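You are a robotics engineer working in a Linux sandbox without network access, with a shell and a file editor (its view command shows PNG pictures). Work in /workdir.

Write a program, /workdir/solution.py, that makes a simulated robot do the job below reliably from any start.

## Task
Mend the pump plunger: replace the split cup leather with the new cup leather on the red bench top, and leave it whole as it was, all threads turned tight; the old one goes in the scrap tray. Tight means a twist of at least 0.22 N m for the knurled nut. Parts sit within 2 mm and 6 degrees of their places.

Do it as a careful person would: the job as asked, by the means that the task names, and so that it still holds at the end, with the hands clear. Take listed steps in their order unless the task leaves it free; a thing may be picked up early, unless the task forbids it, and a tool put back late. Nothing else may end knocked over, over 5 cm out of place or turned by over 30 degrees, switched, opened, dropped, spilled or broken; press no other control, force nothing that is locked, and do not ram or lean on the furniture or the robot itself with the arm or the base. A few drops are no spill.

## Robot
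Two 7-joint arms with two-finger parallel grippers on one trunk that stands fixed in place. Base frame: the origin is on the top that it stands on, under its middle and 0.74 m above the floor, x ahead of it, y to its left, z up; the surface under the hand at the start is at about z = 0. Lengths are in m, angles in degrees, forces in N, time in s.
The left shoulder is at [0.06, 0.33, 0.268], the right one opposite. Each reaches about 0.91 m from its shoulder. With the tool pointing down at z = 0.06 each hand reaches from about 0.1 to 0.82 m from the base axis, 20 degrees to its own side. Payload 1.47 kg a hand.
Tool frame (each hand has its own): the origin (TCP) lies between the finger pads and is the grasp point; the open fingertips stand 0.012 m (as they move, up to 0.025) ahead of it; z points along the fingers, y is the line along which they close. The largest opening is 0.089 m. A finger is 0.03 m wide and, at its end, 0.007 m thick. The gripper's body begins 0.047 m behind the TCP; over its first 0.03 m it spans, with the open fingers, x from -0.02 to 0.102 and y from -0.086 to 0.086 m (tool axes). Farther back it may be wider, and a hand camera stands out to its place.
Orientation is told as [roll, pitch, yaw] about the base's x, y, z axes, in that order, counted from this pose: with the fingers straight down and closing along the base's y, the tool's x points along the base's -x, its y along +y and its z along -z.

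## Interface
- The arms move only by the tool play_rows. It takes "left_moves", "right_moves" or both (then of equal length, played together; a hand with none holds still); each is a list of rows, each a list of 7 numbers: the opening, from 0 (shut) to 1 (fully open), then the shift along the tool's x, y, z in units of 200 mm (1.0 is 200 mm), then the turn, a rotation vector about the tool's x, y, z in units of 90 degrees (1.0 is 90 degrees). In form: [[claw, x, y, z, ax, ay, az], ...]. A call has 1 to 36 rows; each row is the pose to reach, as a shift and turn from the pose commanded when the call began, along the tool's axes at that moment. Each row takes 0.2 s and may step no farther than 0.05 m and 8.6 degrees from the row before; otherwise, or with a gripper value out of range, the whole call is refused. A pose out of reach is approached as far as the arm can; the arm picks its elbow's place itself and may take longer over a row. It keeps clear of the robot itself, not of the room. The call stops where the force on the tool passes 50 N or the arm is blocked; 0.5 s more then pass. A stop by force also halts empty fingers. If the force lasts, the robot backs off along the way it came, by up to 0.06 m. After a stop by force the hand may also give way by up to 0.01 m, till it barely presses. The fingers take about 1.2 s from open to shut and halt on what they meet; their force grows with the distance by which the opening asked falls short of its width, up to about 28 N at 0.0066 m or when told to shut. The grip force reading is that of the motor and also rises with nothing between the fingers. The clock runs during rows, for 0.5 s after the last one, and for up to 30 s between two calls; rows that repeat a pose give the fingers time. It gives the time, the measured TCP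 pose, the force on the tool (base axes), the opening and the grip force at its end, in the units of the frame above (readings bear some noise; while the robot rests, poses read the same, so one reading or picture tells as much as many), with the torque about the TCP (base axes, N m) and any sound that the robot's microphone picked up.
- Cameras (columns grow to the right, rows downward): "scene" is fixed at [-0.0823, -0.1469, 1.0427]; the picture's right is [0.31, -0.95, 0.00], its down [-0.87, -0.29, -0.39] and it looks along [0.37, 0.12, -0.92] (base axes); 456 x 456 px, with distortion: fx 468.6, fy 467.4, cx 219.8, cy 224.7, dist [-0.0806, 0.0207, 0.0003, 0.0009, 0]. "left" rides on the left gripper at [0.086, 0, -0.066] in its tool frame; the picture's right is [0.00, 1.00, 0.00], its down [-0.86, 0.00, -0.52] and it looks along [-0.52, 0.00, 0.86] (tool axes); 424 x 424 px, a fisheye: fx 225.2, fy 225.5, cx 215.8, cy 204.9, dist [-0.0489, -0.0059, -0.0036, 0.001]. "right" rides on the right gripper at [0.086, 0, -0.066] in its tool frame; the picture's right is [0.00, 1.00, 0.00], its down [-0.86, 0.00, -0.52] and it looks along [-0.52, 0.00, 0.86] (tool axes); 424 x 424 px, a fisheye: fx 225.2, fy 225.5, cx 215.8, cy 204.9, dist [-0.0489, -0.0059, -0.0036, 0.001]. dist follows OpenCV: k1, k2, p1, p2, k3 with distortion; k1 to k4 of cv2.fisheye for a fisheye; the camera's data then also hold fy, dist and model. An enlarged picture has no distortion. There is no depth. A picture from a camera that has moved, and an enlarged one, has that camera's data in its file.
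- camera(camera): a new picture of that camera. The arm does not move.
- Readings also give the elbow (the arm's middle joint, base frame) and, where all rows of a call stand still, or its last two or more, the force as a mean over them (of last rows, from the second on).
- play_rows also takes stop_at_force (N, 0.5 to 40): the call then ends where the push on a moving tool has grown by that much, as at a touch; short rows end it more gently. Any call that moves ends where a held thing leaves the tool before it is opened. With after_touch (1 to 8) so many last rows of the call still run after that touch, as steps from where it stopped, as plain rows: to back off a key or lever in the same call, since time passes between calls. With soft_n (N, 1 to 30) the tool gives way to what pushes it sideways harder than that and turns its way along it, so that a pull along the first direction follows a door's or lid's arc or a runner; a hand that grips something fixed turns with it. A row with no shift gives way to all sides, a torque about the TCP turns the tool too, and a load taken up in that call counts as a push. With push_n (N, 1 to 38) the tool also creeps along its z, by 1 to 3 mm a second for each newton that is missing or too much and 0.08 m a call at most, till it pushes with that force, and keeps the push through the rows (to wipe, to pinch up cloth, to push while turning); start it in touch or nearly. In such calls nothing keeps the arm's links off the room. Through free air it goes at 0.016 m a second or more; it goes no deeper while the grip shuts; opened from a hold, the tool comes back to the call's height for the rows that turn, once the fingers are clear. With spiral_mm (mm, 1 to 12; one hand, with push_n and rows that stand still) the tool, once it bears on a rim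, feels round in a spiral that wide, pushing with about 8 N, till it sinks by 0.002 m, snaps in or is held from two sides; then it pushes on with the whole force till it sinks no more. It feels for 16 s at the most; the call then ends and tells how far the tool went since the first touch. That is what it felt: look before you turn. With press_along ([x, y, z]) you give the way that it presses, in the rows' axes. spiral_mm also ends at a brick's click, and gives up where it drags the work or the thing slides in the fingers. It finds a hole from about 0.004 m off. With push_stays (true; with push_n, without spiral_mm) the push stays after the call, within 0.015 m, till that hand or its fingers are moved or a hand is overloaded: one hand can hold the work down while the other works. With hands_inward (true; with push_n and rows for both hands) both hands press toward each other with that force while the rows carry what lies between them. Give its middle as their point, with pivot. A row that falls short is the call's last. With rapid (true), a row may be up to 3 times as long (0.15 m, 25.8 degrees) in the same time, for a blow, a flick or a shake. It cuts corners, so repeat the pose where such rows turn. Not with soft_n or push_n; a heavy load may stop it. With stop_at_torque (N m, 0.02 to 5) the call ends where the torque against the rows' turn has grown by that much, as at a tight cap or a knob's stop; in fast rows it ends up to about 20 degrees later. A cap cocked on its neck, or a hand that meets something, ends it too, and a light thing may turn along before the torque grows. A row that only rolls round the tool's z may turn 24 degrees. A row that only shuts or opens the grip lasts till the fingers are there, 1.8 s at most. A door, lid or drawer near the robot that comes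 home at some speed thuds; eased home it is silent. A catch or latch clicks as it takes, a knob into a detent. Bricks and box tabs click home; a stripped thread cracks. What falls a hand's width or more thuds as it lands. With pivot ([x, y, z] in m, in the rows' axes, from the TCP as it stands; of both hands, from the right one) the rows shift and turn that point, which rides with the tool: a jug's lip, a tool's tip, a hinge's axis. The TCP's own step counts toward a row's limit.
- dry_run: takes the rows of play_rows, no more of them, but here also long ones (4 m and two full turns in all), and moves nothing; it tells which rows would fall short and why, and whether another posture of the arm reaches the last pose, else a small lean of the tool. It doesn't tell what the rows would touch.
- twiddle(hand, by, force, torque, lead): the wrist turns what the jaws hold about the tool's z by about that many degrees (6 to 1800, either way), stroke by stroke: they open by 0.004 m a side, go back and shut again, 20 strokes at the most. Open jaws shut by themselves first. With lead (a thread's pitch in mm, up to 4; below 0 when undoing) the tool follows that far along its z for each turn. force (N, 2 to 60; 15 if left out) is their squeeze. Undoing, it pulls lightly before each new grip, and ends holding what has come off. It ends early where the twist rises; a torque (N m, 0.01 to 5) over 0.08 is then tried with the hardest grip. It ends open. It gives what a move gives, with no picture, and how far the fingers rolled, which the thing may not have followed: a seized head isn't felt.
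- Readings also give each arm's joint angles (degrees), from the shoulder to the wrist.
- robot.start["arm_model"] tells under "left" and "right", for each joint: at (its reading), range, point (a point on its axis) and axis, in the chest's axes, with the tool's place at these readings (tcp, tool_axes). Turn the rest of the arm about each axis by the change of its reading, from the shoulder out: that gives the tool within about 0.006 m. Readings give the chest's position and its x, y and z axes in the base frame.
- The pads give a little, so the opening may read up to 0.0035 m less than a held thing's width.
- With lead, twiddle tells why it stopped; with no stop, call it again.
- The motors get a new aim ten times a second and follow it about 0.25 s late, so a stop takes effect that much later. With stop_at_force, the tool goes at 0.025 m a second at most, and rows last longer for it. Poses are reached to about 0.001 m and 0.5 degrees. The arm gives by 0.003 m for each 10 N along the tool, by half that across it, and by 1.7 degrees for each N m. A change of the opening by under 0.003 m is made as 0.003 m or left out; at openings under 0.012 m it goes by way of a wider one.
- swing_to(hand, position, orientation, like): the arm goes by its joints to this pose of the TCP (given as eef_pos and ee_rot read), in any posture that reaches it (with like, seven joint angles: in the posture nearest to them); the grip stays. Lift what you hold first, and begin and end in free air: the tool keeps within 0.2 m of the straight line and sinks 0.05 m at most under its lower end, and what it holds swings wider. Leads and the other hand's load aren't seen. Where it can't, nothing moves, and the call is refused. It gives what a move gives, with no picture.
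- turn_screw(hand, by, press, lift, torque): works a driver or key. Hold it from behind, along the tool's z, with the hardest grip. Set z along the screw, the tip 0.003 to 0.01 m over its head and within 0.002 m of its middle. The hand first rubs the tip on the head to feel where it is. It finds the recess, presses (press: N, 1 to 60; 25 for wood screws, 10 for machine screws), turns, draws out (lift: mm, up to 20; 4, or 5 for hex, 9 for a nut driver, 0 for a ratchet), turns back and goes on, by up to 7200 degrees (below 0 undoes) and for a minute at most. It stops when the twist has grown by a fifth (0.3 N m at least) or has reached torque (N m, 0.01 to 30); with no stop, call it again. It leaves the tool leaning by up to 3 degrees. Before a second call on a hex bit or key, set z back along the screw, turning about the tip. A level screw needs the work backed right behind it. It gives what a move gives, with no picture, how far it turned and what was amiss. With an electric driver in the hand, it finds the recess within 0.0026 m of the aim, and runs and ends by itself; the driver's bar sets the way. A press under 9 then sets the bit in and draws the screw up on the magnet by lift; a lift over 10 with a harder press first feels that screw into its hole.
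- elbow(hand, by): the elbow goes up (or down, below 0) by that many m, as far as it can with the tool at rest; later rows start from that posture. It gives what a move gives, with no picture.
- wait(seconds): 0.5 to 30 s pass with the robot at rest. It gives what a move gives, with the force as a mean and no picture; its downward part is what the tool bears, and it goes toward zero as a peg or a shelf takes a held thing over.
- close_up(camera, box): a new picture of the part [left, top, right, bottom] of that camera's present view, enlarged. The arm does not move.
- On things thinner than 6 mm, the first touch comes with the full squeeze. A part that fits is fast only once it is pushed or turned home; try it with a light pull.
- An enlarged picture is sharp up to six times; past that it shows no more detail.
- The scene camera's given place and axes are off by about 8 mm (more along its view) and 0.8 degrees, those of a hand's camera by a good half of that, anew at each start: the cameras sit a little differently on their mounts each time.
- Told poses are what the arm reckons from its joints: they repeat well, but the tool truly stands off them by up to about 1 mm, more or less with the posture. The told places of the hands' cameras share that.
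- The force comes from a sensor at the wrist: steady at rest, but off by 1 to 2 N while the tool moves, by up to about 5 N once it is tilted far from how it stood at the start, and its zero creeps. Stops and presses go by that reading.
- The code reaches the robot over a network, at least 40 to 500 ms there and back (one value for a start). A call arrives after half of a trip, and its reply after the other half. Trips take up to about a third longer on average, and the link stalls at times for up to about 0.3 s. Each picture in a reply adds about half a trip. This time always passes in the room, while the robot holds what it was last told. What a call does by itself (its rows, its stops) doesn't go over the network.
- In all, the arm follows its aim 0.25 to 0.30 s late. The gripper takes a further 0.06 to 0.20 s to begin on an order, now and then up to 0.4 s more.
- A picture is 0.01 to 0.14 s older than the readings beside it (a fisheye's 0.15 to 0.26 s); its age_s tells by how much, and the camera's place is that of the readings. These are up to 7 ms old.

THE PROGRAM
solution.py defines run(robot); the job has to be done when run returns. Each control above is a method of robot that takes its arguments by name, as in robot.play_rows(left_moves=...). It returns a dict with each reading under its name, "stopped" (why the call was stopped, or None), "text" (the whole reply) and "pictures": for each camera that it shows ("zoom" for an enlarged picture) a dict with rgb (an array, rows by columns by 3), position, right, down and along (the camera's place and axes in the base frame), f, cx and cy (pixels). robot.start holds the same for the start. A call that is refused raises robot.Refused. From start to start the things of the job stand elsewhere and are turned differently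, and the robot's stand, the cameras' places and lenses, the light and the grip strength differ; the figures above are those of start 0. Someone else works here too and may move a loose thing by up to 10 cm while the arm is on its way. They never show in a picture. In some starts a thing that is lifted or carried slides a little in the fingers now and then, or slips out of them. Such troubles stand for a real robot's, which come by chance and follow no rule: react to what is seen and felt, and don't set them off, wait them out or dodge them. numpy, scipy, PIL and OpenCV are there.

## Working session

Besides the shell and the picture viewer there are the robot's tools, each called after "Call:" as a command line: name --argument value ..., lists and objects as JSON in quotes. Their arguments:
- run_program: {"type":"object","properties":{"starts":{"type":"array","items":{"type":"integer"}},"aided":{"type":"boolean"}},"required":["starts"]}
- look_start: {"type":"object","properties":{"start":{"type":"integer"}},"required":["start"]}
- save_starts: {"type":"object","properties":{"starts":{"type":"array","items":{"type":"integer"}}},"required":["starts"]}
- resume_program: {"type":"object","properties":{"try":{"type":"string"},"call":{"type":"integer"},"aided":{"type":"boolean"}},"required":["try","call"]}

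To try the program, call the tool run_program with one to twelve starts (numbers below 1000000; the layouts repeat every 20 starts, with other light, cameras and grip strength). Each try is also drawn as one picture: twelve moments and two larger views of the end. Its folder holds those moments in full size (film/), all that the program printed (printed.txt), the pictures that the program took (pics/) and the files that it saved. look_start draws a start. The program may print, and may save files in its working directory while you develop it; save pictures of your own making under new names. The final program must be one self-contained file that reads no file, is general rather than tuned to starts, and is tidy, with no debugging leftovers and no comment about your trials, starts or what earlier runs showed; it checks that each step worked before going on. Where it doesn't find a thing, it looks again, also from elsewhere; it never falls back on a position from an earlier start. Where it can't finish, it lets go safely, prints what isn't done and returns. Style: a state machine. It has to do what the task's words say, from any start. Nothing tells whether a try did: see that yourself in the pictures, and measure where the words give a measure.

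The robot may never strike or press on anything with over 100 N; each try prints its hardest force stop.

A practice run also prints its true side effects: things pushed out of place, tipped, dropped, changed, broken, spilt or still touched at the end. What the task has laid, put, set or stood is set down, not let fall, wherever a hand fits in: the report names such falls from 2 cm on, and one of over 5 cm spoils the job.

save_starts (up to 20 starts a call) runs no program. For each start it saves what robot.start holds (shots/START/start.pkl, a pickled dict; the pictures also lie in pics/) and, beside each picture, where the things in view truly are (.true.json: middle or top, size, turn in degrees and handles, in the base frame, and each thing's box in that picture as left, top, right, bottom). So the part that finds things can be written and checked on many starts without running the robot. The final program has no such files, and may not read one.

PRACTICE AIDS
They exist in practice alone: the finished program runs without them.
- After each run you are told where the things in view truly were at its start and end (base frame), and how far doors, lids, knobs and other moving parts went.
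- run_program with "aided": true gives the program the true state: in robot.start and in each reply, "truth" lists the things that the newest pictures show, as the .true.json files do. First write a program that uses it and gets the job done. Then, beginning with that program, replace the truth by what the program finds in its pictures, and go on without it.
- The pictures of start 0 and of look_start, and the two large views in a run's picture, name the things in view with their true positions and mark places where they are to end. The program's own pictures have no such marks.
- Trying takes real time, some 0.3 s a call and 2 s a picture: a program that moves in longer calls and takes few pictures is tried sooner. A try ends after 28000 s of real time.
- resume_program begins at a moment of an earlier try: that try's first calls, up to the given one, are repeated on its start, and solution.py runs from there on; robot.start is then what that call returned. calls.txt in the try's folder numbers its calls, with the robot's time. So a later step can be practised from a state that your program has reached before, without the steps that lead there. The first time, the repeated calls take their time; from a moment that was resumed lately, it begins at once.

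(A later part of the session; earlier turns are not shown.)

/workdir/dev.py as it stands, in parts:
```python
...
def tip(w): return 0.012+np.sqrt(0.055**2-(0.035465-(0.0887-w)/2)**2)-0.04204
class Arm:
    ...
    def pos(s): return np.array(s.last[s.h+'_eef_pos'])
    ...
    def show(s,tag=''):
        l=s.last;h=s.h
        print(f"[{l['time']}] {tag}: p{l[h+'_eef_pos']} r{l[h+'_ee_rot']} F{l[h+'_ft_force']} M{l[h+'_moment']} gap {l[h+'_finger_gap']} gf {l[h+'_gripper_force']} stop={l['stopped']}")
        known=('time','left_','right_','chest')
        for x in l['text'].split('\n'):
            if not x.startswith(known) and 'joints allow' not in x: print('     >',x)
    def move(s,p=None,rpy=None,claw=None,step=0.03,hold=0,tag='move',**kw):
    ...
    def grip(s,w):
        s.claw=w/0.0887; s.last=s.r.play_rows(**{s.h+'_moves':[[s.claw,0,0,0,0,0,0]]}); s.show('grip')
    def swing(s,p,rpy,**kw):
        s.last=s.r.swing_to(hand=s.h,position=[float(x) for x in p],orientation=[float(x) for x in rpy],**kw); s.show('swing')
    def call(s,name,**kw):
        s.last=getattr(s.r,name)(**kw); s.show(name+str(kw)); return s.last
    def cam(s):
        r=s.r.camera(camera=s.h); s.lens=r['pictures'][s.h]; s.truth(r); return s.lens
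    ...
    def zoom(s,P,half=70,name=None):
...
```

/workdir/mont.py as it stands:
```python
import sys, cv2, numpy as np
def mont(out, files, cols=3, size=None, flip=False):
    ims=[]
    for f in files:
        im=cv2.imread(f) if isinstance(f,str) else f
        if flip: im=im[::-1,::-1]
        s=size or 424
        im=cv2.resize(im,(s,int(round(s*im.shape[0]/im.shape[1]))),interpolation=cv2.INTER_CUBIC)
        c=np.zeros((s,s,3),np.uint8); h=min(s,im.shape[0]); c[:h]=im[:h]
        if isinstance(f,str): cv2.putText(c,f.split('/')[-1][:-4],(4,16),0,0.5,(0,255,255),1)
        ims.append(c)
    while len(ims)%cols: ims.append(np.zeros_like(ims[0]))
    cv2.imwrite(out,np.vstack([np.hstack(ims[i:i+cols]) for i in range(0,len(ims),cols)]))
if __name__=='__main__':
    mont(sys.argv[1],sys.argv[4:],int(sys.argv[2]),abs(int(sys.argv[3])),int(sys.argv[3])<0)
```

Call:
run_program --starts '[3]' --aided true

```text
start 3: the program ran to its end; ended at 88 s after 14 calls; force stops 0; side effects: none; picture: runs/003_start3/film.png
truly, at the start (base frame, m): cup leather middle [0.193, 0.142, 0.008], turned -172.0 degrees; brass spacer middle [0.17, 0.0, 0.085], turned -90.0 degrees; cup leather middle [0.17, 0.0, 0.094], turned -90.0 degrees; iron follower middle [0.17, 0.0, 0.109], turned -90.0 degrees; fibre washer middle [0.17, 0.0, 0.119], turned -90.0 degrees; knurled nut middle [0.17, 0.0, 0.129], turned -90.0 degrees; split cup leather middle [0.17, 0.0, 0.064], turned -90.0 degrees; plunger scrap top [0.18, -0.2, 0.004], turned -90.0 degrees; plunger leaflet middle [0.49, 0.012, 0.133], turned -105.0 degrees; scrap tray middle [0.18, -0.2, 0.014], turned -90.0 degrees
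truly, at the end (base frame, m): cup leather middle [0.193, 0.142, 0.008], turned -172.0 degrees; brass spacer middle [0.17, 0.0, 0.085], turned -90.0 degrees; cup leather middle [0.17, 0.0, 0.094], turned -90.0 degrees; iron follower middle [0.17, 0.0, 0.11], turned -90.0 degrees; fibre washer middle [0.17, 0.0, 0.119], turned -90.0 degrees; knurled nut middle [0.17, 0.0, 0.133], turned -91.0 degrees; split cup leather middle [0.17, 0.0, 0.064], turned -90.0 degrees; plunger scrap top [0.18, -0.2, 0.004], turned -90.0 degrees; scrap tray middle [0.18, -0.2, 0.014], turned -90.0 degrees; plunger leaflet middle [0.49, 0.012, 0.133], turned -105.0 degrees
.0] M[0.04, -0.03, 0.01] gap 0.0887 gf 0.1 stop=None
       T cup leather [0.193, 0.142, 0.008] -172.0 0
       T brass spacer [0.17, 0.0, 0.085] -90.0 0
       T cup leather [0.17, 0.0, 0.094] -90.0 0
       T iron follower [0.17, 0.0, 0.109] -90.0 0
       T fibre washer [0.17, 0.0, 0.119] -90.0 0
       T knurled nut [0.17, 0.0, 0.129] -90.0 0
       T split cup leather [0.17, 0.0, 0.064] -90.0 0
[5.4] move: p[0.1702, -0.0004, 0.1698] r[0.2, 0.3, 0.0] F[-0.3, 0.0, 0.1] M[-0.01, -0.04, 0.0] gap 0.0599 gf 0.1 stop=None
[6.3] move: p[0.1698, -0.0001, 0.1469] r[0.0, -0.1, 0.1] F[0.0, -0.1, -0.2] M[0.0, -0.01, 0.01] gap 0.0599 gf 0.1 stop=None
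[8.1] grip: p[0.1698, 0.0, 0.1472] r[0.1, -0.2, 0.1] F[-0.3, 0.5, 0.1] M[-0.01, -0.02, -0.01] gap 0.0396 gf 27.8 stop=None
[29.6] twiddle{'hand': 'right', 'by': -180, 'force': 30, 'lead': -2}: p[0.1702, 0.0001, 0.1485] r[-0.8, 0.0, -0.1] F[-0.1, 0.0, 0.3] M[0.0, -0.02, 0.0] gap 0.0589 gf 0.1 stop=None
     > fingers rolled: -180.0
     > strokes: 3
       T cup leather [0.193, 0.142, 0.008] -172.0 0
       T brass spacer [0.17, 0.0, 0.085] -90.0 0
       T cup leather [0.17, 0.0, 0.094] -90.0 0
       T iron follower [0.17, 0.0, 0.11] -90.0 0
       T fibre washer [0.17, 0.0, 0.119] -90.0 0
       T knurled nut [0.17, 0.0, 0.13] 90.0 0
       T split cup leather [0.17, 0.0, 0.064] -90.0 0
[51.5] twiddle{'hand': 'right', 'by': -180, 'force': 15, 'lead': -2}: p[0.1703, 0.0003, 0.1488] r[-1.0, 0.1, -0.2] F[0.1, 0.2, 0.0] M[-0.03, 0.01, 0.0] gap 0.0596 gf 0.1 stop=None
     > fingers rolled: -180.0
     > strokes: 3
       T cup leather [0.193, 0.142, 0.008] -172.0 0
       T brass spacer [0.17, 0.0, 0.085] -90.0 0
       T cup leather [0.17, 0.0, 0.094] -90.0 0
       T iron follower [0.17, 0.0, 0.11] -90.0 0
       T fibre washer [0.17, 0.0, 0.119] -90.0 0
       T knurled nut [0.17, 0.0, 0.131] -91.0 0
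       T split cup leather [0.17, 0.0, 0.064] -90.0 0
[87.7] twiddle{'hand': 'right', 'by': -360, 'force': 15, 'lead': -2}: p[0.17, 0.0006, 0.1505] r[-1.7, 0.3, -0.2] F[0.2, 0.1, 0.0] M[-0.02, 0.03, 0.0] gap 0.0589 gf 0.0 stop=None
     > fingers rolled: -360.0
     > strokes: 4
       T cup leather [0.193, 0.142, 0.008] -172.0 0
       T brass spacer [0.17, 0.0, 0.085] -90.0 0
       T cup leather [0.17, 0.0, 0.094] -90.0 0
       T iron follower [0.17, 0.0, 0.11] -90.0 0
       T fibre washer [0.17, 0.0, 0.119] -90.0 0
       T knurled nut [0.17, 0.0, 0.133] -91.0 0
       T split cup leather [0.17, 0.0, 0.064] -90.0 0
```

```bash
cd /workdir; cat runs/003_start3/calls.txt; cat > solution.py <<'EOF'
import sys; sys.path.insert(0,'/workdir')
from dev import *
def run(robot):
    c=np.array([0.17,0.0])
    A=Arm(robot,'right'); A.show('start')
    A.move([*c,0.1513],[0,0,0]); A.move([*c,0.1513],[0,0,0])
    for k in range(6):
        r=A.call('twiddle',hand='right',by=-180,force=15,lead=-2); A.cam()
        if r['right_finger_gap']<0.045: break
    A.zoom([*c,0.13],name='nut')
    A.move(A.pos()+[0,0,0.03],claw=0,stop_at_force=8); A.cam()
    A.zoom([*c,0.14],name='nutoff',half=90)
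EOF
```

```text
1 2.4 s swing_to
2 4.0 s swing_to
3 4.1 s camera
4 5.4 s play_rows
5 6.3 s play_rows
6 6.5 s close_up
7 8.1 s play_rows
8 29.6 s twiddle
9 29.7 s camera
10 51.5 s twiddle
11 51.6 s camera
12 87.7 s twiddle
13 87.8 s camera
14 88.0 s close_up
```

Call:
resume_program --try "003_start3" --call 14 --aided true

```text
start 3: the program ran to its end; ended at 246 s after 18 calls; force stops 0; side effects: plunger nut is still touched; picture: runs/004_start3/film.png
truly, at the start (base frame, m): cup leather middle [0.193, 0.142, 0.008], turned -172.0 degrees; brass spacer middle [0.17, 0.0, 0.085], turned -90.0 degrees; cup leather middle [0.17, 0.0, 0.094], turned -90.0 degrees; iron follower middle [0.17, 0.0, 0.109], turned -90.0 degrees; fibre washer middle [0.17, 0.0, 0.119], turned -90.0 degrees; knurled nut middle [0.17, 0.0, 0.129], turned -90.0 degrees; split cup leather middle [0.17, 0.0, 0.064], turned -90.0 degrees; plunger scrap top [0.18, -0.2, 0.004], turned -90.0 degrees; plunger leaflet middle [0.49, 0.012, 0.133], turned -105.0 degrees; scrap tray middle [0.18, -0.2, 0.014], turned -90.0 degrees
truly, at the end (base frame, m): cup leather middle [0.193, 0.142, 0.008], turned -172.0 degrees; brass spacer middle [0.17, 0.0, 0.085], turned -90.0 degrees; cup leather middle [0.17, 0.0, 0.094], turned -90.0 degrees; iron follower middle [0.17, 0.0, 0.11], turned -90.0 degrees; fibre washer middle [0.17, 0.0, 0.119], turned -90.0 degrees; knurled nut middle [0.17, 0.0, 0.137], turned 91.0 degrees; split cup leather middle [0.17, 0.0, 0.064], turned -90.0 degrees; plunger scrap top [0.18, -0.2, 0.004], turned -90.0 degrees; scrap tray middle [0.18, -0.2, 0.014], turned -90.0 degrees; plunger leaflet middle [0.49, 0.012, 0.133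], turned -105.0 degrees
': -180, 'force': 15, 'lead': -2}: p[0.1698, -0.0003, 0.1547] r[0.8, -0.5, 0.5] F[0.0, 0.1, 0.0] M[-0.02, 0.0, 0.0] gap 0.0596 gf 0.1 stop=None
     > fingers rolled: -180.0
     > strokes: 3
       T cup leather [0.193, 0.142, 0.008] -172.0 0
       T brass spacer [0.17, 0.0, 0.085] -90.0 0
       T cup leather [0.17, 0.0, 0.094] -90.0 0
       T iron follower [0.17, 0.0, 0.11] -90.0 0
       T fibre washer [0.17, 0.0, 0.119] -90.0 0
       T knurled nut [0.17, 0.0, 0.137] -92.0 0
       T split cup leather [0.17, 0.0, 0.064] -90.0 0
[200.2] twiddle{'hand': 'right', 'by': -180, 'force': 15, 'lead': -2}: p[0.1701, -0.0003, 0.156] r[1.1, -0.6, 0.9] F[-0.1, -0.1, -0.1] M[0.01, 0.0, 0.0] gap 0.0589 gf 0.0 stop=None
     > fingers rolled: -180.0
     > strokes: 3
       T cup leather [0.193, 0.142, 0.008] -172.0 0
       T brass spacer [0.17, 0.0, 0.085] -90.0 0
       T cup leather [0.17, 0.0, 0.094] -90.0 0
       T iron follower [0.17, 0.0, 0.11] -90.0 0
       T fibre washer [0.17, 0.0, 0.119] -90.0 0
       T knurled nut [0.17, 0.0, 0.137] 89.0 0
       T split cup leather [0.17, 0.0, 0.064] -90.0 0
[243.2] twiddle{'hand': 'right', 'by': -180, 'force': 15, 'lead': -2}: p[0.1703, 0.0011, 0.1575] r[0.2, 1.3, -89.6] F[-0.1, -0.2, -0.2] M[0.02, -0.01, -0.01] gap 0.0596 gf 0.1 stop=None
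     > fingers rolled: -179.0
     > strokes: 4
       T cup leather [0.193, 0.142, 0.008] -172.0 0
       T brass spacer [0.17, 0.0, 0.085] -90.0 0
       T cup leather [0.17, 0.0, 0.094] -90.0 0
       T iron follower [0.17, 0.0, 0.11] -90.0 0
       T fibre washer [0.17, 0.0, 0.119] -90.0 0
       T knurled nut [0.17, 0.0, 0.137] 91.0 0
       T split cup leather [0.17, 0.0, 0.064] -90.0 0
[245.2] move: p[0.1699, 0.0006, 0.1657] r[0.3, 1.2, -89.6] F[0.9, -2.4, 1.0] M[-0.08, 0.0, 0.01] gap 0.0396 gf 27.5 stop=stopped in row 1 (right hand): the force on the tool changed by as much as was asked; the commanded pose now lies on the row's line, as far along as the tool got
     > stopped in row 1 (right hand): the force on the tool changed by as much as was asked; the commanded pose now lies on the row's line, as far along as the tool got
       T cup leather [0.193, 0.142, 0.008] -172.0 0
       T brass spacer [0.17, 0.0, 0.085] -90.0 0
       T cup leather [0.17, 0.0, 0.094] -90.0 0
       T iron follower [0.17, 0.0, 0.11] -90.0 0
       T fibre washer [0.17, 0.0, 0.119] -90.0 0
       T knurled nut [0.17, 0.0, 0.137] 91.0 0
       T split cup leather [0.17, 0.0, 0.064] -90.0 0
```

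```bash
cd /workdir; grep -v -E "T (cup|brass|iron|fibre|split)" runs/004_start3/printed.txt; cat runs/004_start3/calls.txt; python3 mont.py tmp/a.png 4 -450 runs/003_start3/z_*.png runs/004_start3/z_*.png
```

```text
[88.0] start: p[0.1702, 0.0004, 0.1504] r[-1.7, 0.3, -0.2] F[0.2, 0.1, 0.0] M[-0.02, 0.03, 0.0] gap 0.0589 gf 0.0 stop=None
     > 2.54 times; it has an f, cx and cy of its own
[89.0] move: p[0.1699, 0.0003, 0.1513] r[-0.2, 0.3, -0.3] F[0.2, 0.1, 0.0] M[-0.02, 0.02, 0.0] gap 0.0589 gf 0.1 stop=None
[89.9] move: p[0.1697, 0.0, 0.1512] r[0.3, -0.2, 0.3] F[0.2, 0.1, -0.1] M[-0.02, 0.03, 0.0] gap 0.0589 gf 0.1 stop=None
[111.7] twiddle{'hand': 'right', 'by': -180, 'force': 15, 'lead': -2}: p[0.1699, -0.0002, 0.1519] r[0.5, -0.3, 0.2] F[0.0, 0.1, 0.1] M[-0.02, 0.0, 0.0] gap 0.0596 gf 0.0 stop=None
     > fingers rolled: -180.0
     > strokes: 3
       T knurled nut [0.17, 0.0, 0.134] 89.0 0
[133.8] twiddle{'hand': 'right', 'by': -180, 'force': 15, 'lead': -2}: p[0.1699, -0.0003, 0.153] r[0.6, -0.4, 0.4] F[0.1, -0.1, 0.0] M[0.02, 0.02, 0.0] gap 0.0589 gf 0.0 stop=None
     > fingers rolled: -180.0
     > strokes: 3
       T knurled nut [0.17, 0.0, 0.135] -91.0 0
[155.6] twiddle{'hand': 'right', 'by': -180, 'force': 15, 'lead': -2}: p[0.17, -0.0001, 0.1543] r[0.6, -0.5, 0.4] F[-0.1, 0.0, 0.0] M[-0.01, -0.01, 0.0] gap 0.0589 gf 0.0 stop=None
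     > fingers rolled: -180.0
     > strokes: 3
       T knurled nut [0.17, 0.0, 0.136] 89.0 0
[177.7] twiddle{'hand': 'right', 'by': -180, 'force': 15, 'lead': -2}: p[0.1698, -0.0003, 0.1547] r[0.8, -0.5, 0.5] F[0.0, 0.1, 0.0] M[-0.02, 0.0, 0.0] gap 0.0596 gf 0.1 stop=None
     > fingers rolled: -180.0
     > strokes: 3
       T knurled nut [0.17, 0.0, 0.137] -92.0 0
[200.2] twiddle{'hand': 'right', 'by': -180, 'force': 15, 'lead': -2}: p[0.1701, -0.0003, 0.156] r[1.1, -0.6, 0.9] F[-0.1, -0.1, -0.1] M[0.01, 0.0, 0.0] gap 0.0589 gf 0.0 stop=None
     > fingers rolled: -180.0
     > strokes: 3
       T knurled nut [0.17, 0.0, 0.137] 89.0 0
[243.2] twiddle{'hand': 'right', 'by': -180, 'force': 15, 'lead': -2}: p[0.1703, 0.0011, 0.1575] r[0.2, 1.3, -89.6] F[-0.1, -0.2, -0.2] M[0.02, -0.01, -0.01] gap 0.0596 gf 0.1 stop=None
     > fingers rolled: -179.0
     > strokes: 4
       T knurled nut [0.17, 0.0, 0.137] 91.0 0
[245.2] move: p[0.1699, 0.0006, 0.1657] r[0.3, 1.2, -89.6] F[0.9, -2.4, 1.0] M[-0.08, 0.0, 0.01] gap 0.0396 gf 27.5 stop=stopped in row 1 (right hand): the force on the tool changed by as much as was asked; the commanded pose now lies on the row's line, as far along as the tool got
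     > stopped in row 1 (right hand): the force on the tool changed by as much as was asked; the commanded pose now lies on the row's line, as far along as the tool got
       T knurled nut [0.17, 0.0, 0.137] 91.0 0
1 2.4 s swing_to
2 4.0 s swing_to
3 4.1 s camera
4 5.4 s play_rows
5 6.3 s play_rows
6 6.5 s close_up
7 8.1 s play_rows
8 29.6 s twiddle
9 29.7 s camera
10 51.5 s twiddle
11 51.6 s camera
12 87.7 s twiddle
13 87.8 s camera
14 88.0 s close_up
15 89.0 s play_rows
16 89.9 s play_rows
17 111.7 s twiddle
18 111.9 s camera
19 133.8 s twiddle
20 134.0 s camera
21 155.6 s twiddle
22 155.8 s camera
23 177.7 s twiddle
24 177.9 s camera
25 200.2 s twiddle
26 200.4 s camera
27 243.2 s twiddle
28 243.4 s camera
29 243.6 s close_up
30 245.2 s play_rows
31 245.3 s camera
32 245.6 s close_up
```

View /workdir/tmp/a.png

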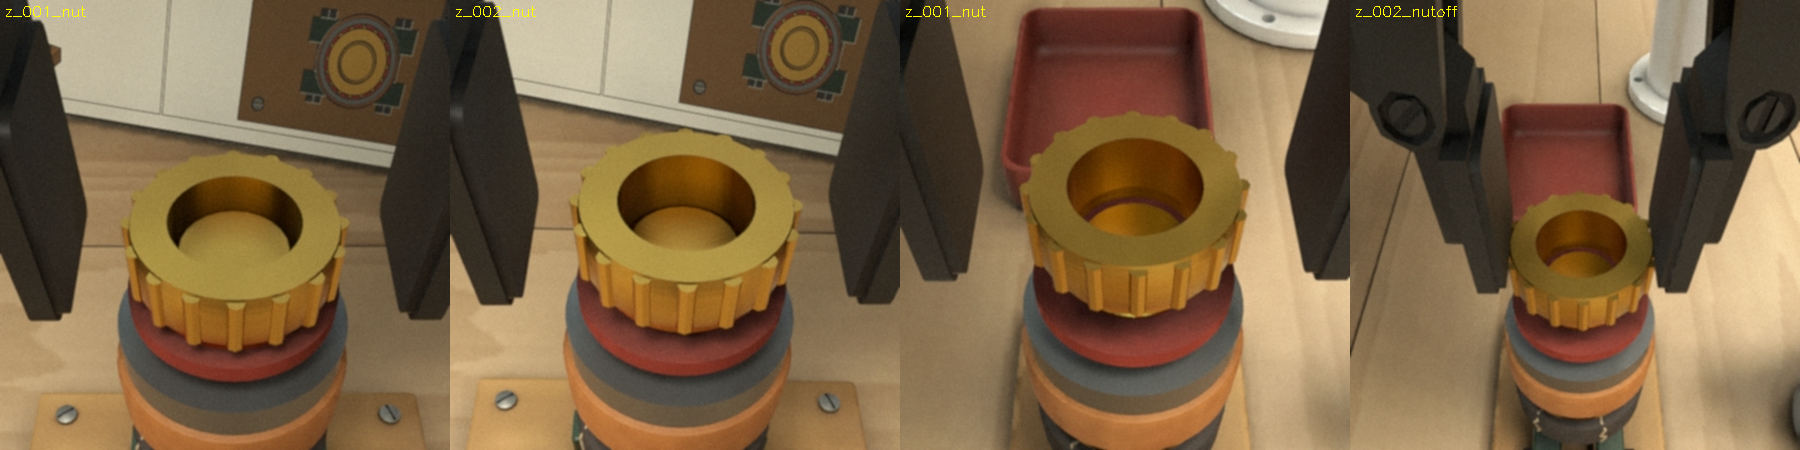

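```bash
cd /workdir; cat > solution.py <<'EOF'
import sys; sys.path.insert(0,'/workdir')
from dev import *
def run(robot):
    c=np.array([0.17,0.0])
    A=Arm(robot,'right'); A.show('start')
    A.grip(0.06)
    A.move([*c,0.157],[0,0,0]); A.move([*c,0.157],[0,0,0])
    parts=[('nut',0.040,0.133,0.129,(0.30,-0.08)),('washer',0.043,0.1145,0.1175,(0.30,-0.17)),('follower',0.050,0.1045,0.1025,(0.31,-0.26)),('leather',0.054,0.090,0.0865,(0.30,0.01)),('spacer',0.045,0.082,0.072,(0.30,0.10)),('split',0.054,0.0645,0.056,(0.18,-0.2))]
    for name,w,ztip,zfoot,spot in parts:
        z=ztip+tip(w)
        A.move([*c,z],[0,0,0],claw=(w+0.016)/0.0887,stop_at_force=8)
        A.move([*c,z],[0,0,0],stop_at_force=8)
        A.zoom([*c,zfoot+0.01],name=name+'_on',half=80)
        A.grip(0)
        A.move([*c,z+0.135-zfoot+0.01],[0,0,0],stop_at_force=15)
        A.zoom([*c,0.14],name=name+'_up',half=80); 
        A.move([*spot,A.pos()[2]],[0,0,0])
        zz=z-zfoot+(0.004 if name=='split' else 0)
        A.move([*spot,zz+0.012],[0,0,0])
        A.move([*spot,zz-0.008],[0,0,0],stop_at_force=4)
        A.grip(w+0.016)
        A.move([*spot,0.06],[0,0,0]); A.cam()
        A.zoom([*spot,0.01],name=name+'_down',half=60)
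        A.move([*spot,0.17],[0,0,0])
        A.move([*c,0.17],[0,0,0])
    A.zoom([*c,0.11],name='bare',half=70)
    A.move([c[0],c[1]-0.12,0.21],[0,0,90])
    A.swing([c[0],c[1]-0.09,0.1],[0,-30,90]); A.zoom([*c,0.09],name='side',half=80)
EOF
```

```text
(no output)
```

Call:
resume_program --try "004_start3" --call 32 --aided true

```text
start 3: the program ran to its end; ended at 375 s after 98 calls; force stops 10, the hardest at 95 N; side effects: none; picture: runs/005_start3/film.png
truly, at the start (base frame, m): cup leather middle [0.193, 0.142, 0.008], turned -172.0 degrees; brass spacer middle [0.17, 0.0, 0.085], turned -90.0 degrees; cup leather middle [0.17, 0.0, 0.094], turned -90.0 degrees; iron follower middle [0.17, 0.0, 0.109], turned -90.0 degrees; fibre washer middle [0.17, 0.0, 0.119], turned -90.0 degrees; knurled nut middle [0.17, 0.0, 0.129], turned -90.0 degrees; split cup leather middle [0.17, 0.0, 0.064], turned -90.0 degrees; plunger scrap top [0.18, -0.2, 0.004], turned -90.0 degrees; plunger leaflet middle [0.49, 0.012, 0.133], turned -105.0 degrees; scrap tray middle [0.18, -0.2, 0.014], turned -90.0 degrees
truly, at the end (base frame, m): cup leather middle [0.193, 0.142, 0.008], turned -172.0 degrees; brass spacer middle [0.17, 0.0, 0.085], turned -83.0 degrees; cup leather middle [0.17, 0.0, 0.094], turned 16.0 degrees; iron follower middle [0.17, 0.0, 0.11], turned 0.0 degrees; fibre washer middle [0.17, -0.001, 0.119], turned -125.0 degrees; knurled nut middle [0.17, 0.0, 0.136], turned -121.0 degrees; split cup leather middle [0.17, 0.0, 0.064], turned -88.0 degrees; plunger scrap top [0.18, -0.2, 0.004], turned -90.0 degrees; scrap tray middle [0.18, -0.2, 0.014], turned -90.0 degrees; plunger leaflet middle [0.49,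 0.012, 0.133], turned -105.0 degrees
0.17, -0.0016, 0.1049] r[3.7, -0.3, 0.7] F[-0.1, 2.8, -0.2] M[0.08, 0.02, 0.01] gap 0.054 gf 27.4 stop=stopped in row 1 (right hand): the force on the tool changed by as much as was asked; the commanded pose now lies on the row's line, as far along as the tool got
     > stops so far: 8, the hardest at 95 N
     > stopped in row 1 (right hand): the force on the tool changed by as much as was asked; the commanded pose now lies on the row's line, as far along as the tool got
[364.3] grip: p[0.1701, -0.0025, 0.105] r[3.8, -0.3, 0.8] F[0.1, -0.3, -0.1] M[0.04, 0.02, 0.01] gap 0.0707 gf 0.1 stop=None
     > stops so far: 8, the hardest at 95 N
[365.4] move: p[0.1712, -0.0116, 0.1028] r[5.0, -0.2, 0.9] F[-0.8, 5.9, 0.6] M[-0.04, 0.01, 0.01] gap 0.0733 gf 1.5 stop=stopped in row 3 (right hand): the force on the tool passed its limit at 58 N (the readings are from after the stop); the commanded pose is now the measured one
     > stops so far: 9, the hardest at 95 N
     > stopped in row 3 (right hand): the force on the tool passed its limit at 58 N (the readings are from after the stop); the commanded pose is now the measured one
       T cup leather [0.193, 0.142, 0.008] -172.0 0
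       T brass spacer [0.17, -0.001, 0.085] -83.0 0
       T cup leather [0.17, 0.0, 0.095] 10.0 2
       T iron follower [0.17, -0.001, 0.11] -4.0 2
       T fibre washer [0.17, 0.0, 0.12] -130.0 2
       T knurled nut [0.17, 0.0, 0.136] -121.0 0
       T split cup leather [0.17, 0.0, 0.064] -88.0 0
[366.9] move: p[0.1747, -0.0194, 0.1121] r[5.1, -0.4, 0.5] F[0.8, 3.8, -2.0] M[-0.04, 0.05, -0.04] gap 0.0868 gf 1.1 stop=stopped in row 3 (right hand): the force on the tool passed its limit at 78 N (the readings are from after the stop); the commanded pose is now the measured one
     > stops so far: 10, the hardest at 95 N
     > stopped in row 3 (right hand): the force on the tool passed its limit at 78 N (the readings are from after the stop); the commanded pose is now the measured one
[368.3] move: p[0.1691, 0.0005, 0.1698] r[0.7, 0.2, 0.6] F[0.1, -0.3, -0.1] M[0.04, 0.02, 0.01] gap 0.07 gf 0.1 stop=None
     > stops so far: 10, the hardest at 95 N
[371.6] move: p[0.17, -0.1202, 0.2103] r[0.1, -0.2, 89.8] F[0.2, 0.1, -0.2] M[-0.01, 0.03, 0.0] gap 0.07 gf 0.1 stop=None
     > stops so far: 10, the hardest at 95 N
[375.0] swing: p[0.1701, -0.0897, 0.1001] r[0.0, -30.3, 90.1] F[-0.6, -0.4, -0.2] M[0.05, -0.06, -0.05] gap 0.07 gf 0.0 stop=None
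     > stops so far: 10, the hardest at 95 N
```

```bash
cd /workdir; sed -i "s/if not x.startswith(known) and 'joints allow' not in x/if not x.startswith(known+('stopped in','stops so far')) and 'joints allow' not in x/; s/stop={l\['stopped'\]}/stop={str(l['stopped'])[:90]}/" dev.py; grep -v -E "T (cup|brass|iron|fibre|split)|> stop" runs/005_start3/printed.txt | cut -c1-220 | head -24; head -45 runs/005_start3/calls.txt | tail -14
```

```text
[245.6] start: p[0.1702, 0.0004, 0.1657] r[0.3, 1.2, -89.6] F[1.2, -2.5, 1.0] M[-0.07, 0.02, 0.01] gap 0.0396 gf 27.8 stop=None
     > 1.83 times; it has an f, cx and cy of its own
[246.9] grip: p[0.1701, 0.0014, 0.1658] r[0.3, 1.2, -89.6] F[0.0, -0.3, 0.0] M[0.04, 0.0, 0.0] gap 0.0596 gf 0.0 stop=None
[250.1] move: p[0.1696, 0.0001, 0.1567] r[0.0, 0.2, -0.1] F[0.1, -0.2, -0.3] M[0.03, 0.01, 0.01] gap 0.0596 gf 0.1 stop=None
[250.9] move: p[0.1706, 0.0002, 0.1568] r[0.0, -0.3, 0.3] F[0.1, -0.3, -0.3] M[0.04, 0.02, 0.01] gap 0.0596 gf 0.0 stop=None
[252.4] move: p[0.1696, -0.0009, 0.1566] r[0.0, 0.2, -0.2] F[0.0, -0.2, -0.2] M[0.03, 0.01, 0.01] gap 0.0556 gf 0.0 stop=None
[253.3] move: p[0.1695, -0.0001, 0.1568] r[0.0, 0.2, -0.2] F[0.1, -0.3, -0.2] M[0.05, 0.01, 0.01] gap 0.0556 gf 0.0 stop=None
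       T knurled nut [0.17, 0.0, 0.137] 91.0 0
[255.8] grip: p[0.1695, -0.0001, 0.157] r[0.0, 0.2, -0.2] F[0.0, -0.4, 0.1] M[0.05, 0.02, 0.01] gap 0.0396 gf 27.1 stop=None
[257.1] move: p[0.1694, -0.0001, 0.1569] r[-0.1, 0.1, 0.0] F[-0.3, 1.1, -0.1] M[0.0, 0.0, 0.03] gap 0.0396 gf 26.5 stop=stopped in row 1 (right hand): the force on the tool changed by as much as was asked; the commanded 
[258.4] move: p[0.1799, -0.0001, 0.1575] r[0.8, 0.6, 0.6] F[0.4, -1.0, 1.0] M[0.19, 0.13, -0.02] gap 0.0364 gf 26.7 stop=stopped in row 3 (right hand): the force on the tool passed its limit at 50 N (the readings are fro
[259.7] move: p[0.2096, -0.017, 0.1334] r[0.9, 1.4, 0.6] F[-0.4, -1.1, -1.1] M[0.16, -0.03, -0.01] gap 0.0016 gf 1.8 stop=stopped in row 4 (right hand): the held thing left the tool; the commanded pose is now the measure
[266.9] move: p[0.2978, -0.077, 0.0246] r[0.3, 0.0, 0.1] F[0.1, -0.3, 0.2] M[0.07, 0.01, 0.0] gap 0.0 gf 21.1 stop=stopped in row 6 (right hand): the force on the tool changed by as much as was asked; the commanded pose 
[268.6] grip: p[0.2978, -0.0765, 0.0238] r[0.4, 0.0, 0.2] F[0.0, -0.3, -0.2] M[0.04, 0.0, 0.0] gap 0.056 gf 0.0 stop=None
[269.7] move: p[0.2997, -0.0798, 0.0603] r[0.0, -0.1, -0.3] F[0.4, -0.6, -0.4] M[0.07, 0.07, 0.0] gap 0.056 gf 0.1 stop=None
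       T knurled nut [0.17, 0.0, 0.137] 26.0 0
[271.6] move: p[0.3, -0.0803, 0.1704] r[0.0, 0.1, 0.1] F[0.1, -0.4, 0.0] M[0.06, 0.02, 0.01] gap 0.056 gf 0.1 stop=None
[273.6] move: p[0.1693, 0.0005, 0.1698] r[-0.2, 0.1, 0.0] F[0.1, -0.4, -0.1] M[0.06, 0.02, 0.0] gap 0.056 gf 0.0 stop=None
[275.6] move: p[0.1707, 0.0004, 0.1375] r[0.1, 0.1, 0.0] F[0.1, -0.4, 0.0] M[0.05, 0.02, 0.0] gap 0.0592 gf 0.1 stop=None
[276.5] move: p[0.1706, -0.0008, 0.1372] r[0.1, 0.1, 0.0] F[0.1, -0.4, 0.0] M[0.06, 0.01, 0.0] gap 0.0592 gf 0.1 stop=None
[278.8] grip: p[0.1703, -0.0006, 0.1381] r[0.1, -0.3, -0.1] F[0.1, -0.4, -0.1] M[0.06, 0.02, 0.01] gap 0.0425 gf 27.7 stop=None
[280.2] move: p[0.1703, -0.0006, 0.145] r[0.2, -0.3, -0.1] F[0.3, 0.1, -1.3] M[0.09, -0.01, 0.0] gap 0.0425 gf 27.8 stop=stopped in row 1 (right hand): the force on the tool changed by as much as was asked; the commanded
[281.5] move: p[0.1741, -0.0014, 0.145] r[2.2, -0.1, 1.2] F[-0.2, 2.1, -1.0] M[0.09, 0.01, -0.01] gap 0.0416 gf 25.4 stop=stopped in row 3 (right hand): the force on the tool passed its limit at 63 N (the readings are fr
[282.6] move: p[0.1794, -0.0008, 0.1438] r[4.0, -0.3, 2.3] F[5.6, 2.7, -2.3] M[-0.01, -0.09, -0.07] gap 0.0416 gf 25.5 stop=stopped in row 3 (right hand): the force on the tool passed its limit at 51 N (the readings are 
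32 245.6 s close_up
33 246.9 s play_rows
34 250.1 s play_rows
35 250.9 s play_rows
36 252.4 s play_rows
37 253.3 s play_rows
38 253.5 s camera
39 253.7 s close_up
40 255.8 s play_rows
41 257.1 s play_rows
42 257.2 s close_up
43 258.4 s play_rows
44 259.7 s play_rows
45 266.9 s play_rows
```

```bash
cd /workdir; cat >> dev.py <<'EOF'
def tr(r,name):
    return [(t['centre'],t['yaw'],t['tilt']) for t in r.get('truth') or [] if t['name']==name]
EOF
cat > solution.py <<'EOF'
import sys; sys.path.insert(0,'/workdir')
from dev import *
def run(robot):
    c=np.array([0.17,0.0])
    A=Arm(robot,'right'); A.show('start')
    z=0.155
    A.move([*c,z],[0,0,-110]); A.move([*c,z],[0,0,-220]); A.move([*c,z],[0,0,-220])
    print(A.last['right_joint angles'])
    for stroke in range(3):
        A.grip(0); print(tr(A.last,'knurled nut'))
        def rows(dz,da,n):
            A.last=robot.play_rows(right_moves=[[0,0,0,-dz*i/n/0.2,0,0,-da*i/n/90] for i in range(1,n+1)]+[[0,0,0,-dz/0.2,0,0,-da/90]]*2); A.show('rows'); print(tr(A.last,'knurled nut'))
        rows(0.001,0,1)
        for k in range(9):
            rows(0.002*30/360,30,4)
        r=A.move(A.pos()+[0,0,0.01],stop_at_force=6); print(tr(A.last,'knurled nut'))
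        if not r['stopped']: break
        A.grip(0.056); print(tr(A.last,'knurled nut'))
        z+=0.0015
        A.move([*c,z],[0,0,-110]); A.move([*c,z],[0,0,-220]); A.move([*c,z],[0,0,-220])
    A.zoom([*c,0.14],name='nutoff',half=90)
EOF
```

```text
(no output)
```

Call:
resume_program --try "004_start3" --call 22 --aided true

```text
start 3: the program ran to its end; ended at 185 s after 17 calls; force stops 0; side effects: plunger nut is still touched; picture: runs/006_start3/film.png
truly, at the start (base frame, m): cup leather middle [0.193, 0.142, 0.008], turned -172.0 degrees; brass spacer middle [0.17, 0.0, 0.085], turned -90.0 degrees; cup leather middle [0.17, 0.0, 0.094], turned -90.0 degrees; iron follower middle [0.17, 0.0, 0.109], turned -90.0 degrees; fibre washer middle [0.17, 0.0, 0.119], turned -90.0 degrees; knurled nut middle [0.17, 0.0, 0.129], turned -90.0 degrees; split cup leather middle [0.17, 0.0, 0.064], turned -90.0 degrees; plunger scrap top [0.18, -0.2, 0.004], turned -90.0 degrees; plunger leaflet middle [0.49, 0.012, 0.133], turned -105.0 degrees; scrap tray middle [0.18, -0.2, 0.014], turned -90.0 degrees
truly, at the end (base frame, m): cup leather middle [0.193, 0.142, 0.008], turned -172.0 degrees; brass spacer middle [0.17, 0.0, 0.085], turned -90.0 degrees; cup leather middle [0.17, 0.0, 0.094], turned -90.0 degrees; iron follower middle [0.17, 0.0, 0.11], turned -90.0 degrees; fibre washer middle [0.17, 0.0, 0.119], turned -90.0 degrees; knurled nut middle [0.17, 0.0, 0.148], turned -2.0 degrees; split cup leather middle [0.17, 0.0, 0.064], turned -90.0 degrees; plunger scrap top [0.18, -0.2, 0.004], turned -90.0 degrees; scrap tray middle [0.18, -0.2, 0.014], turned -90.0 degrees; plunger leaflet middle [0.49, 0.012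, 0.133], turned -105.0 degrees
r[0.0, -0.2, 140.3] F[-0.2, 0.1, -0.2] M[-0.02, -0.02, 0.0] gap 0.0589 gf 0.1 stop=None
[163.8] move: p[0.1701, -0.0003, 0.1547] r[0.0, -0.2, 140.3] F[0.0, 0.0, -0.1] M[-0.02, 0.01, 0.01] gap 0.0589 gf 0.1 stop=None
[64.1, -18.1, 7.3, 148.1, 3.1, 49.9, 108.7]
[165.3] grip: p[0.1702, 0.0001, 0.1548] r[0.0, -0.2, 140.0] F[-0.3, -0.2, 0.1] M[0.0, -0.03, 0.0] gap 0.0392 gf 27.8 stop=None
[([0.17, 0.0, 0.136], 89.0, 0)]
[166.6] rows: p[0.1702, 0.0001, 0.1548] r[0.0, -0.2, 140.0] F[-0.3, -0.3, 0.2] M[0.0, -0.02, 0.0] gap 0.0392 gf 27.6 stop=None
[([0.17, 0.0, 0.136], 89.0, 0)]
[168.5] rows: p[0.1702, 0.0001, 0.155] r[0.0, -0.2, 170.1] F[0.5, 0.3, -3.1] M[0.01, 0.0, 0.02] gap 0.0392 gf 28.3 stop=None
[([0.17, 0.0, 0.136], 119.0, 0)]
[170.4] rows: p[0.1702, 0.0001, 0.1552] r[0.0, -0.1, -160.2] F[0.2, 0.0, -3.1] M[0.03, 0.0, 0.02] gap 0.0392 gf 28.3 stop=None
[([0.17, 0.0, 0.136], 149.0, 0)]
[172.3] rows: p[0.17, 0.0, 0.1553] r[0.0, -0.1, -130.1] F[0.0, 0.4, -3.3] M[-0.02, 0.01, 0.03] gap 0.0392 gf 27.5 stop=None
[([0.17, 0.0, 0.136], 179.0, 0)]
[174.2] rows: p[0.17, 0.0, 0.1555] r[0.0, -0.1, -100.1] F[0.1, 0.4, -3.2] M[-0.01, 0.01, 0.02] gap 0.0392 gf 27.6 stop=None
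[([0.17, 0.0, 0.137], -151.0, 0)]
[176.1] rows: p[0.17, 0.0, 0.1557] r[0.0, -0.1, -70.1] F[0.1, 0.5, -3.1] M[-0.01, 0.02, 0.02] gap 0.0392 gf 28.0 stop=None
[([0.17, 0.0, 0.137], -121.0, 0)]
[178.0] rows: p[0.17, 0.0, 0.1558] r[0.0, -0.1, -40.1] F[0.1, 0.2, -3.3] M[0.01, -0.03, 0.04] gap 0.0392 gf 27.8 stop=None
[([0.17, 0.0, 0.137], -91.0, 0)]
[179.9] rows: p[0.1705, 0.0001, 0.1561] r[0.1, -0.1, -10.1] F[0.0, 0.0, -1.0] M[0.0, 0.01, 0.01] gap 0.0392 gf 28.2 stop=None
[([0.17, 0.0, 0.137], -61.0, 0)]
[181.8] rows: p[0.17, 0.0003, 0.1569] r[0.1, -0.2, 20.1] F[0.1, -0.1, -0.9] M[0.0, 0.01, 0.0] gap 0.0392 gf 27.9 stop=None
[([0.17, 0.0, 0.138], -31.0, 0)]
[183.7] rows: p[0.1699, 0.0002, 0.1564] r[0.0, -0.2, 49.7] F[0.1, 0.0, -1.0] M[0.0, 0.0, 0.0] gap 0.0392 gf 27.8 stop=None
[([0.17, 0.0, 0.138], -2.0, 0)]
[184.8] move: p[0.17, -0.0001, 0.1671] r[0.1, -0.2, 49.7] F[-0.1, 0.1, -0.9] M[-0.01, 0.0, 0.01] gap 0.0392 gf 27.6 stop=None
[([0.17, 0.0, 0.148], -2.0, 0)]
       T cup leather [0.193, 0.142, 0.008] -172.0 0
       T brass spacer [0.17, 0.0, 0.085] -90.0 0
       T cup leather [0.17, 0.0, 0.094] -90.0 0
       T iron follower [0.17, 0.0, 0.11] -90.0 0
       T fibre washer [0.17, 0.0, 0.119] -90.0 0
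       T knurled nut [0.17, 0.0, 0.148] -2.0 0
       T split cup leather [0.17, 0.0, 0.064] -90.0 0
```

```bash
cd /workdir; cat > solution.py <<'EOF'
import sys; sys.path.insert(0,'/workdir')
from dev import *
def run(robot):
    c=np.array([0.17,0.0])
    A=Arm(robot,'right'); A.show('start'); A.claw=0
    A.truth=lambda r:None
    def mv(*a,**k):
        r=A.move(*a,**k)
        if r['stopped']: A.zoom(A.pos()-[0,0,0.02],name='stop',half=90); raise SystemExit
    parts=[('nut',0.040,0.133,0.129,(0.30,-0.08)),('washer',0.043,0.1145,0.1175,(0.30,-0.17)),('follower',0.050,0.1045,0.1025,(0.31,-0.26)),('leather',0.054,0.090,0.0865,(0.30,0.01)),('spacer',0.045,0.082,0.072,(0.30,0.10)),('split',0.054,0.0645,0.056,(0.18,-0.2))]
    try:
      for name,w,ztip,zfoot,spot in parts:
        print('=====',name)
        z=ztip+tip(w)
        if name!='nut':
            A.grip(w+0.016)
            mv([*c,z],[0,0,0],stop_at_force=8)
            mv([*c,z],[0,0,0],stop_at_force=8)
            A.zoom([*c,zfoot+0.01],name=name+'_on',half=80)
            A.grip(0)
        mv([*c,z+0.135-zfoot+0.015],[0,0,0],stop_at_force=15)
        A.zoom([*c,0.14],name=name+'_up',half=80); 
        mv([*spot,A.pos()[2]],[0,0,0])
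        zz=max(z-zfoot,tip(w))+(0.004 if name=='split' else 0)
        mv([*spot,zz+0.012],[0,0,0])
        A.move([*spot,zz-0.008],[0,0,0],stop_at_force=4)
        A.grip(w+0.016)
        mv([*spot,0.06],[0,0,0])
        r=A.zoom([*spot,0.01],name=name+'_down',half=60); print([(t['name'],t['centre'],t['tilt']) for t in r['truth'] if 'centre' in t and t['centre'][2]<0.02])
        mv([*spot,0.17],[0,0,0])
        mv([*c,0.17],[0,0,0])
    except SystemExit: return
    A.zoom([*c,0.11],name='bare',half=70)
    A.move([c[0],c[1]-0.12,0.21],[0,0,90])
    A.swing([c[0],c[1]-0.09,0.1],[0,-30,90]); A.zoom([*c,0.09],name='side',half=80)
EOF
```

```text
(no output)
```

Call:
resume_program --try "006_start3" --call 39 --aided true

```text
start 3: the program ran to its end; ended at 319 s after 90 calls; force stops 0; side effects: none; picture: runs/007_start3/film.png
truly, at the start (base frame, m): cup leather middle [0.193, 0.142, 0.008], turned -172.0 degrees; brass spacer middle [0.17, 0.0, 0.085], turned -90.0 degrees; cup leather middle [0.17, 0.0, 0.094], turned -90.0 degrees; iron follower middle [0.17, 0.0, 0.109], turned -90.0 degrees; fibre washer middle [0.17, 0.0, 0.119], turned -90.0 degrees; knurled nut middle [0.17, 0.0, 0.129], turned -90.0 degrees; split cup leather middle [0.17, 0.0, 0.064], turned -90.0 degrees; plunger scrap top [0.18, -0.2, 0.004], turned -90.0 degrees; plunger leaflet middle [0.49, 0.012, 0.133], turned -105.0 degrees; scrap tray middle [0.18, -0.2, 0.014], turned -90.0 degrees
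truly, at the end (base frame, m): cup leather middle [0.193, 0.142, 0.008], turned -172.0 degrees; brass spacer middle [0.299, 0.1, 0.013], turned -90.0 degrees; cup leather middle [0.3, 0.01, 0.008], turned -89.0 degrees; iron follower middle [0.309, -0.26, 0.008], turned -90.0 degrees; fibre washer middle [0.299, -0.17, 0.002], turned -90.0 degrees; knurled nut middle [0.299, -0.079, 0.008], turned -52.0 degrees; split cup leather middle [0.181, -0.2, 0.012], turned -90.0 degrees; plunger scrap top [0.18, -0.2, 0.004], turned -90.0 degrees; scrap tray middle [0.18, -0.2, 0.014], turned -90.0 degrees; plunger leaflet middle [0.49, 0.012, 0.133], turned -105.0 degrees
.014], 0)]
[286.1] move: p[0.2993, 0.0991, 0.1697] r[0.1, -0.1, 0.0] F[-0.1, -0.3, -0.2] M[0.04, -0.01, 0.0] gap 0.0608 gf 0.1 stop=None
[288.0] move: p[0.1706, 0.0004, 0.1699] r[0.2, -0.2, 0.0] F[0.2, -0.5, -0.1] M[0.07, 0.04, 0.01] gap 0.0608 gf 0.0 stop=None
===== split
[289.3] grip: p[0.1707, 0.0005, 0.1699] r[0.2, -0.1, 0.0] F[0.1, -0.5, -0.1] M[0.08, 0.01, 0.0] gap 0.0697 gf 0.1 stop=None
[293.3] move: p[0.1703, -0.0004, 0.0861] r[-0.5, -0.1, 0.0] F[0.1, -0.4, 0.0] M[0.06, 0.01, 0.01] gap 0.0697 gf 0.0 stop=None
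[294.2] move: p[0.1692, 0.0008, 0.0868] r[0.3, 0.4, 0.0] F[0.2, -0.5, 0.0] M[0.07, 0.03, 0.01] gap 0.0697 gf 0.1 stop=None
[296.5] grip: p[0.1691, 0.0004, 0.0867] r[0.2, 0.4, 0.0] F[0.1, -0.4, 0.3] M[0.04, 0.03, 0.0] gap 0.054 gf 27.3 stop=None
[301.0] move: p[0.1697, -0.0006, 0.1811] r[0.2, -0.1, 0.1] F[0.0, -0.5, -0.3] M[0.08, 0.01, 0.0] gap 0.054 gf 27.5 stop=None
[303.3] move: p[0.1802, -0.1992, 0.181] r[-0.2, -0.2, 0.1] F[0.2, -0.4, -0.1] M[0.07, 0.03, 0.0] gap 0.054 gf 27.4 stop=None
[305.5] move: p[0.1793, -0.2, 0.0468] r[0.0, 0.3, 0.0] F[0.1, -0.4, 0.2] M[0.07, 0.02, 0.01] gap 0.054 gf 26.9 stop=None
[306.4] move: p[0.1793, -0.2, 0.0457] r[0.0, 0.2, 0.0] F[0.0, -0.4, 0.0] M[0.06, 0.01, 0.01] gap 0.054 gf 27.1 stop=None
     > right hand out of reach, approached as far as the arm can: row 1 (row 1: the arm would meet the robot's body; short by 0.019 m and 0.0 degrees)
[307.7] grip: p[0.1793, -0.2, 0.0457] r[0.0, 0.2, 0.0] F[0.1, -0.4, 0.2] M[0.06, 0.02, 0.0] gap 0.07 gf 0.1 stop=None
[308.6] move: p[0.1809, -0.2001, 0.0604] r[0.2, 0.0, 0.0] F[0.3, -0.4, 0.0] M[0.06, 0.04, 0.0] gap 0.07 gf 0.0 stop=None
[('cup leather', [0.193, 0.142, 0.008], 0), ('brass spacer', [0.299, 0.1, 0.013], 0), ('cup leather', [0.3, 0.01, 0.008], 0), ('iron follower', [0.309, -0.26, 0.008], 0), ('fibre washer', [0.299, -0.17, 0.002], 0), ('knurled nut', [0.299, -0.079, 0.008], 0), ('split cup leather', [0.181, -0.2, 0.012], 0), ('scrap tray', [0.18, -0.2, 0.014], 0)]
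[310.4] move: p[0.1793, -0.2, 0.1691] r[-0.1, -0.3, 0.1] F[-0.2, -0.5, 0.2] M[0.08, -0.02, 0.0] gap 0.07 gf 0.0 stop=None
[312.4] move: p[0.1713, 0.0005, 0.1706] r[-0.3, 0.3, -0.1] F[0.1, -0.5, -0.2] M[0.08, 0.02, 0.01] gap 0.07 gf 0.0 stop=None
[315.8] move: p[0.1697, -0.1208, 0.2091] r[-0.1, -0.5, 90.0] F[0.0, -0.4, -0.1] M[0.05, 0.01, 0.0] gap 0.07 gf 0.0 stop=None
[319.1] swing: p[0.1693, -0.0898, 0.0996] r[-0.1, -30.0, 90.0] F[-0.6, -0.5, -0.1] M[0.07, -0.06, -0.04] gap 0.07 gf 0.1 stop=None
```

```bash
cd /workdir; grep -E "grip|=====" runs/007_start3/printed.txt | cut -c1-150| grep -v "gf 0"; python3 mont.py tmp/a.png 5 -390 runs/007_start3/z_*.png
```

```text
===== nut
===== washer
[205.8] grip: p[0.1705, -0.0, 0.1378] r[-0.1, 0.0, 0.1] F[0.0, -0.1, 0.1] M[0.01, 0.0, 0.0] gap 0.0428 gf 27.8 stop=None
===== follower
[227.3] grip: p[0.1705, 0.0005, 0.1273] r[0.3, 0.0, 0.0] F[0.0, -0.4, 0.1] M[0.08, 0.0, 0.01] gap 0.05 gf 27.7 stop=None
===== leather
[250.8] grip: p[0.1703, -0.0001, 0.1118] r[0.2, 0.0, -0.3] F[0.1, -0.2, -0.1] M[0.05, 0.02, 0.01] gap 0.054 gf 27.2 stop=None
===== spacer
[272.9] grip: p[0.1697, -0.0002, 0.1054] r[0.3, 0.1, 0.3] F[0.2, -0.4, 0.2] M[0.05, 0.02, 0.0] gap 0.0452 gf 27.3 stop=None
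===== split
[296.5] grip: p[0.1691, 0.0004, 0.0867] r[0.2, 0.4, 0.0] F[0.1, -0.4, 0.3] M[0.04, 0.03, 0.0] gap 0.054 gf 27.3 stop=None
```

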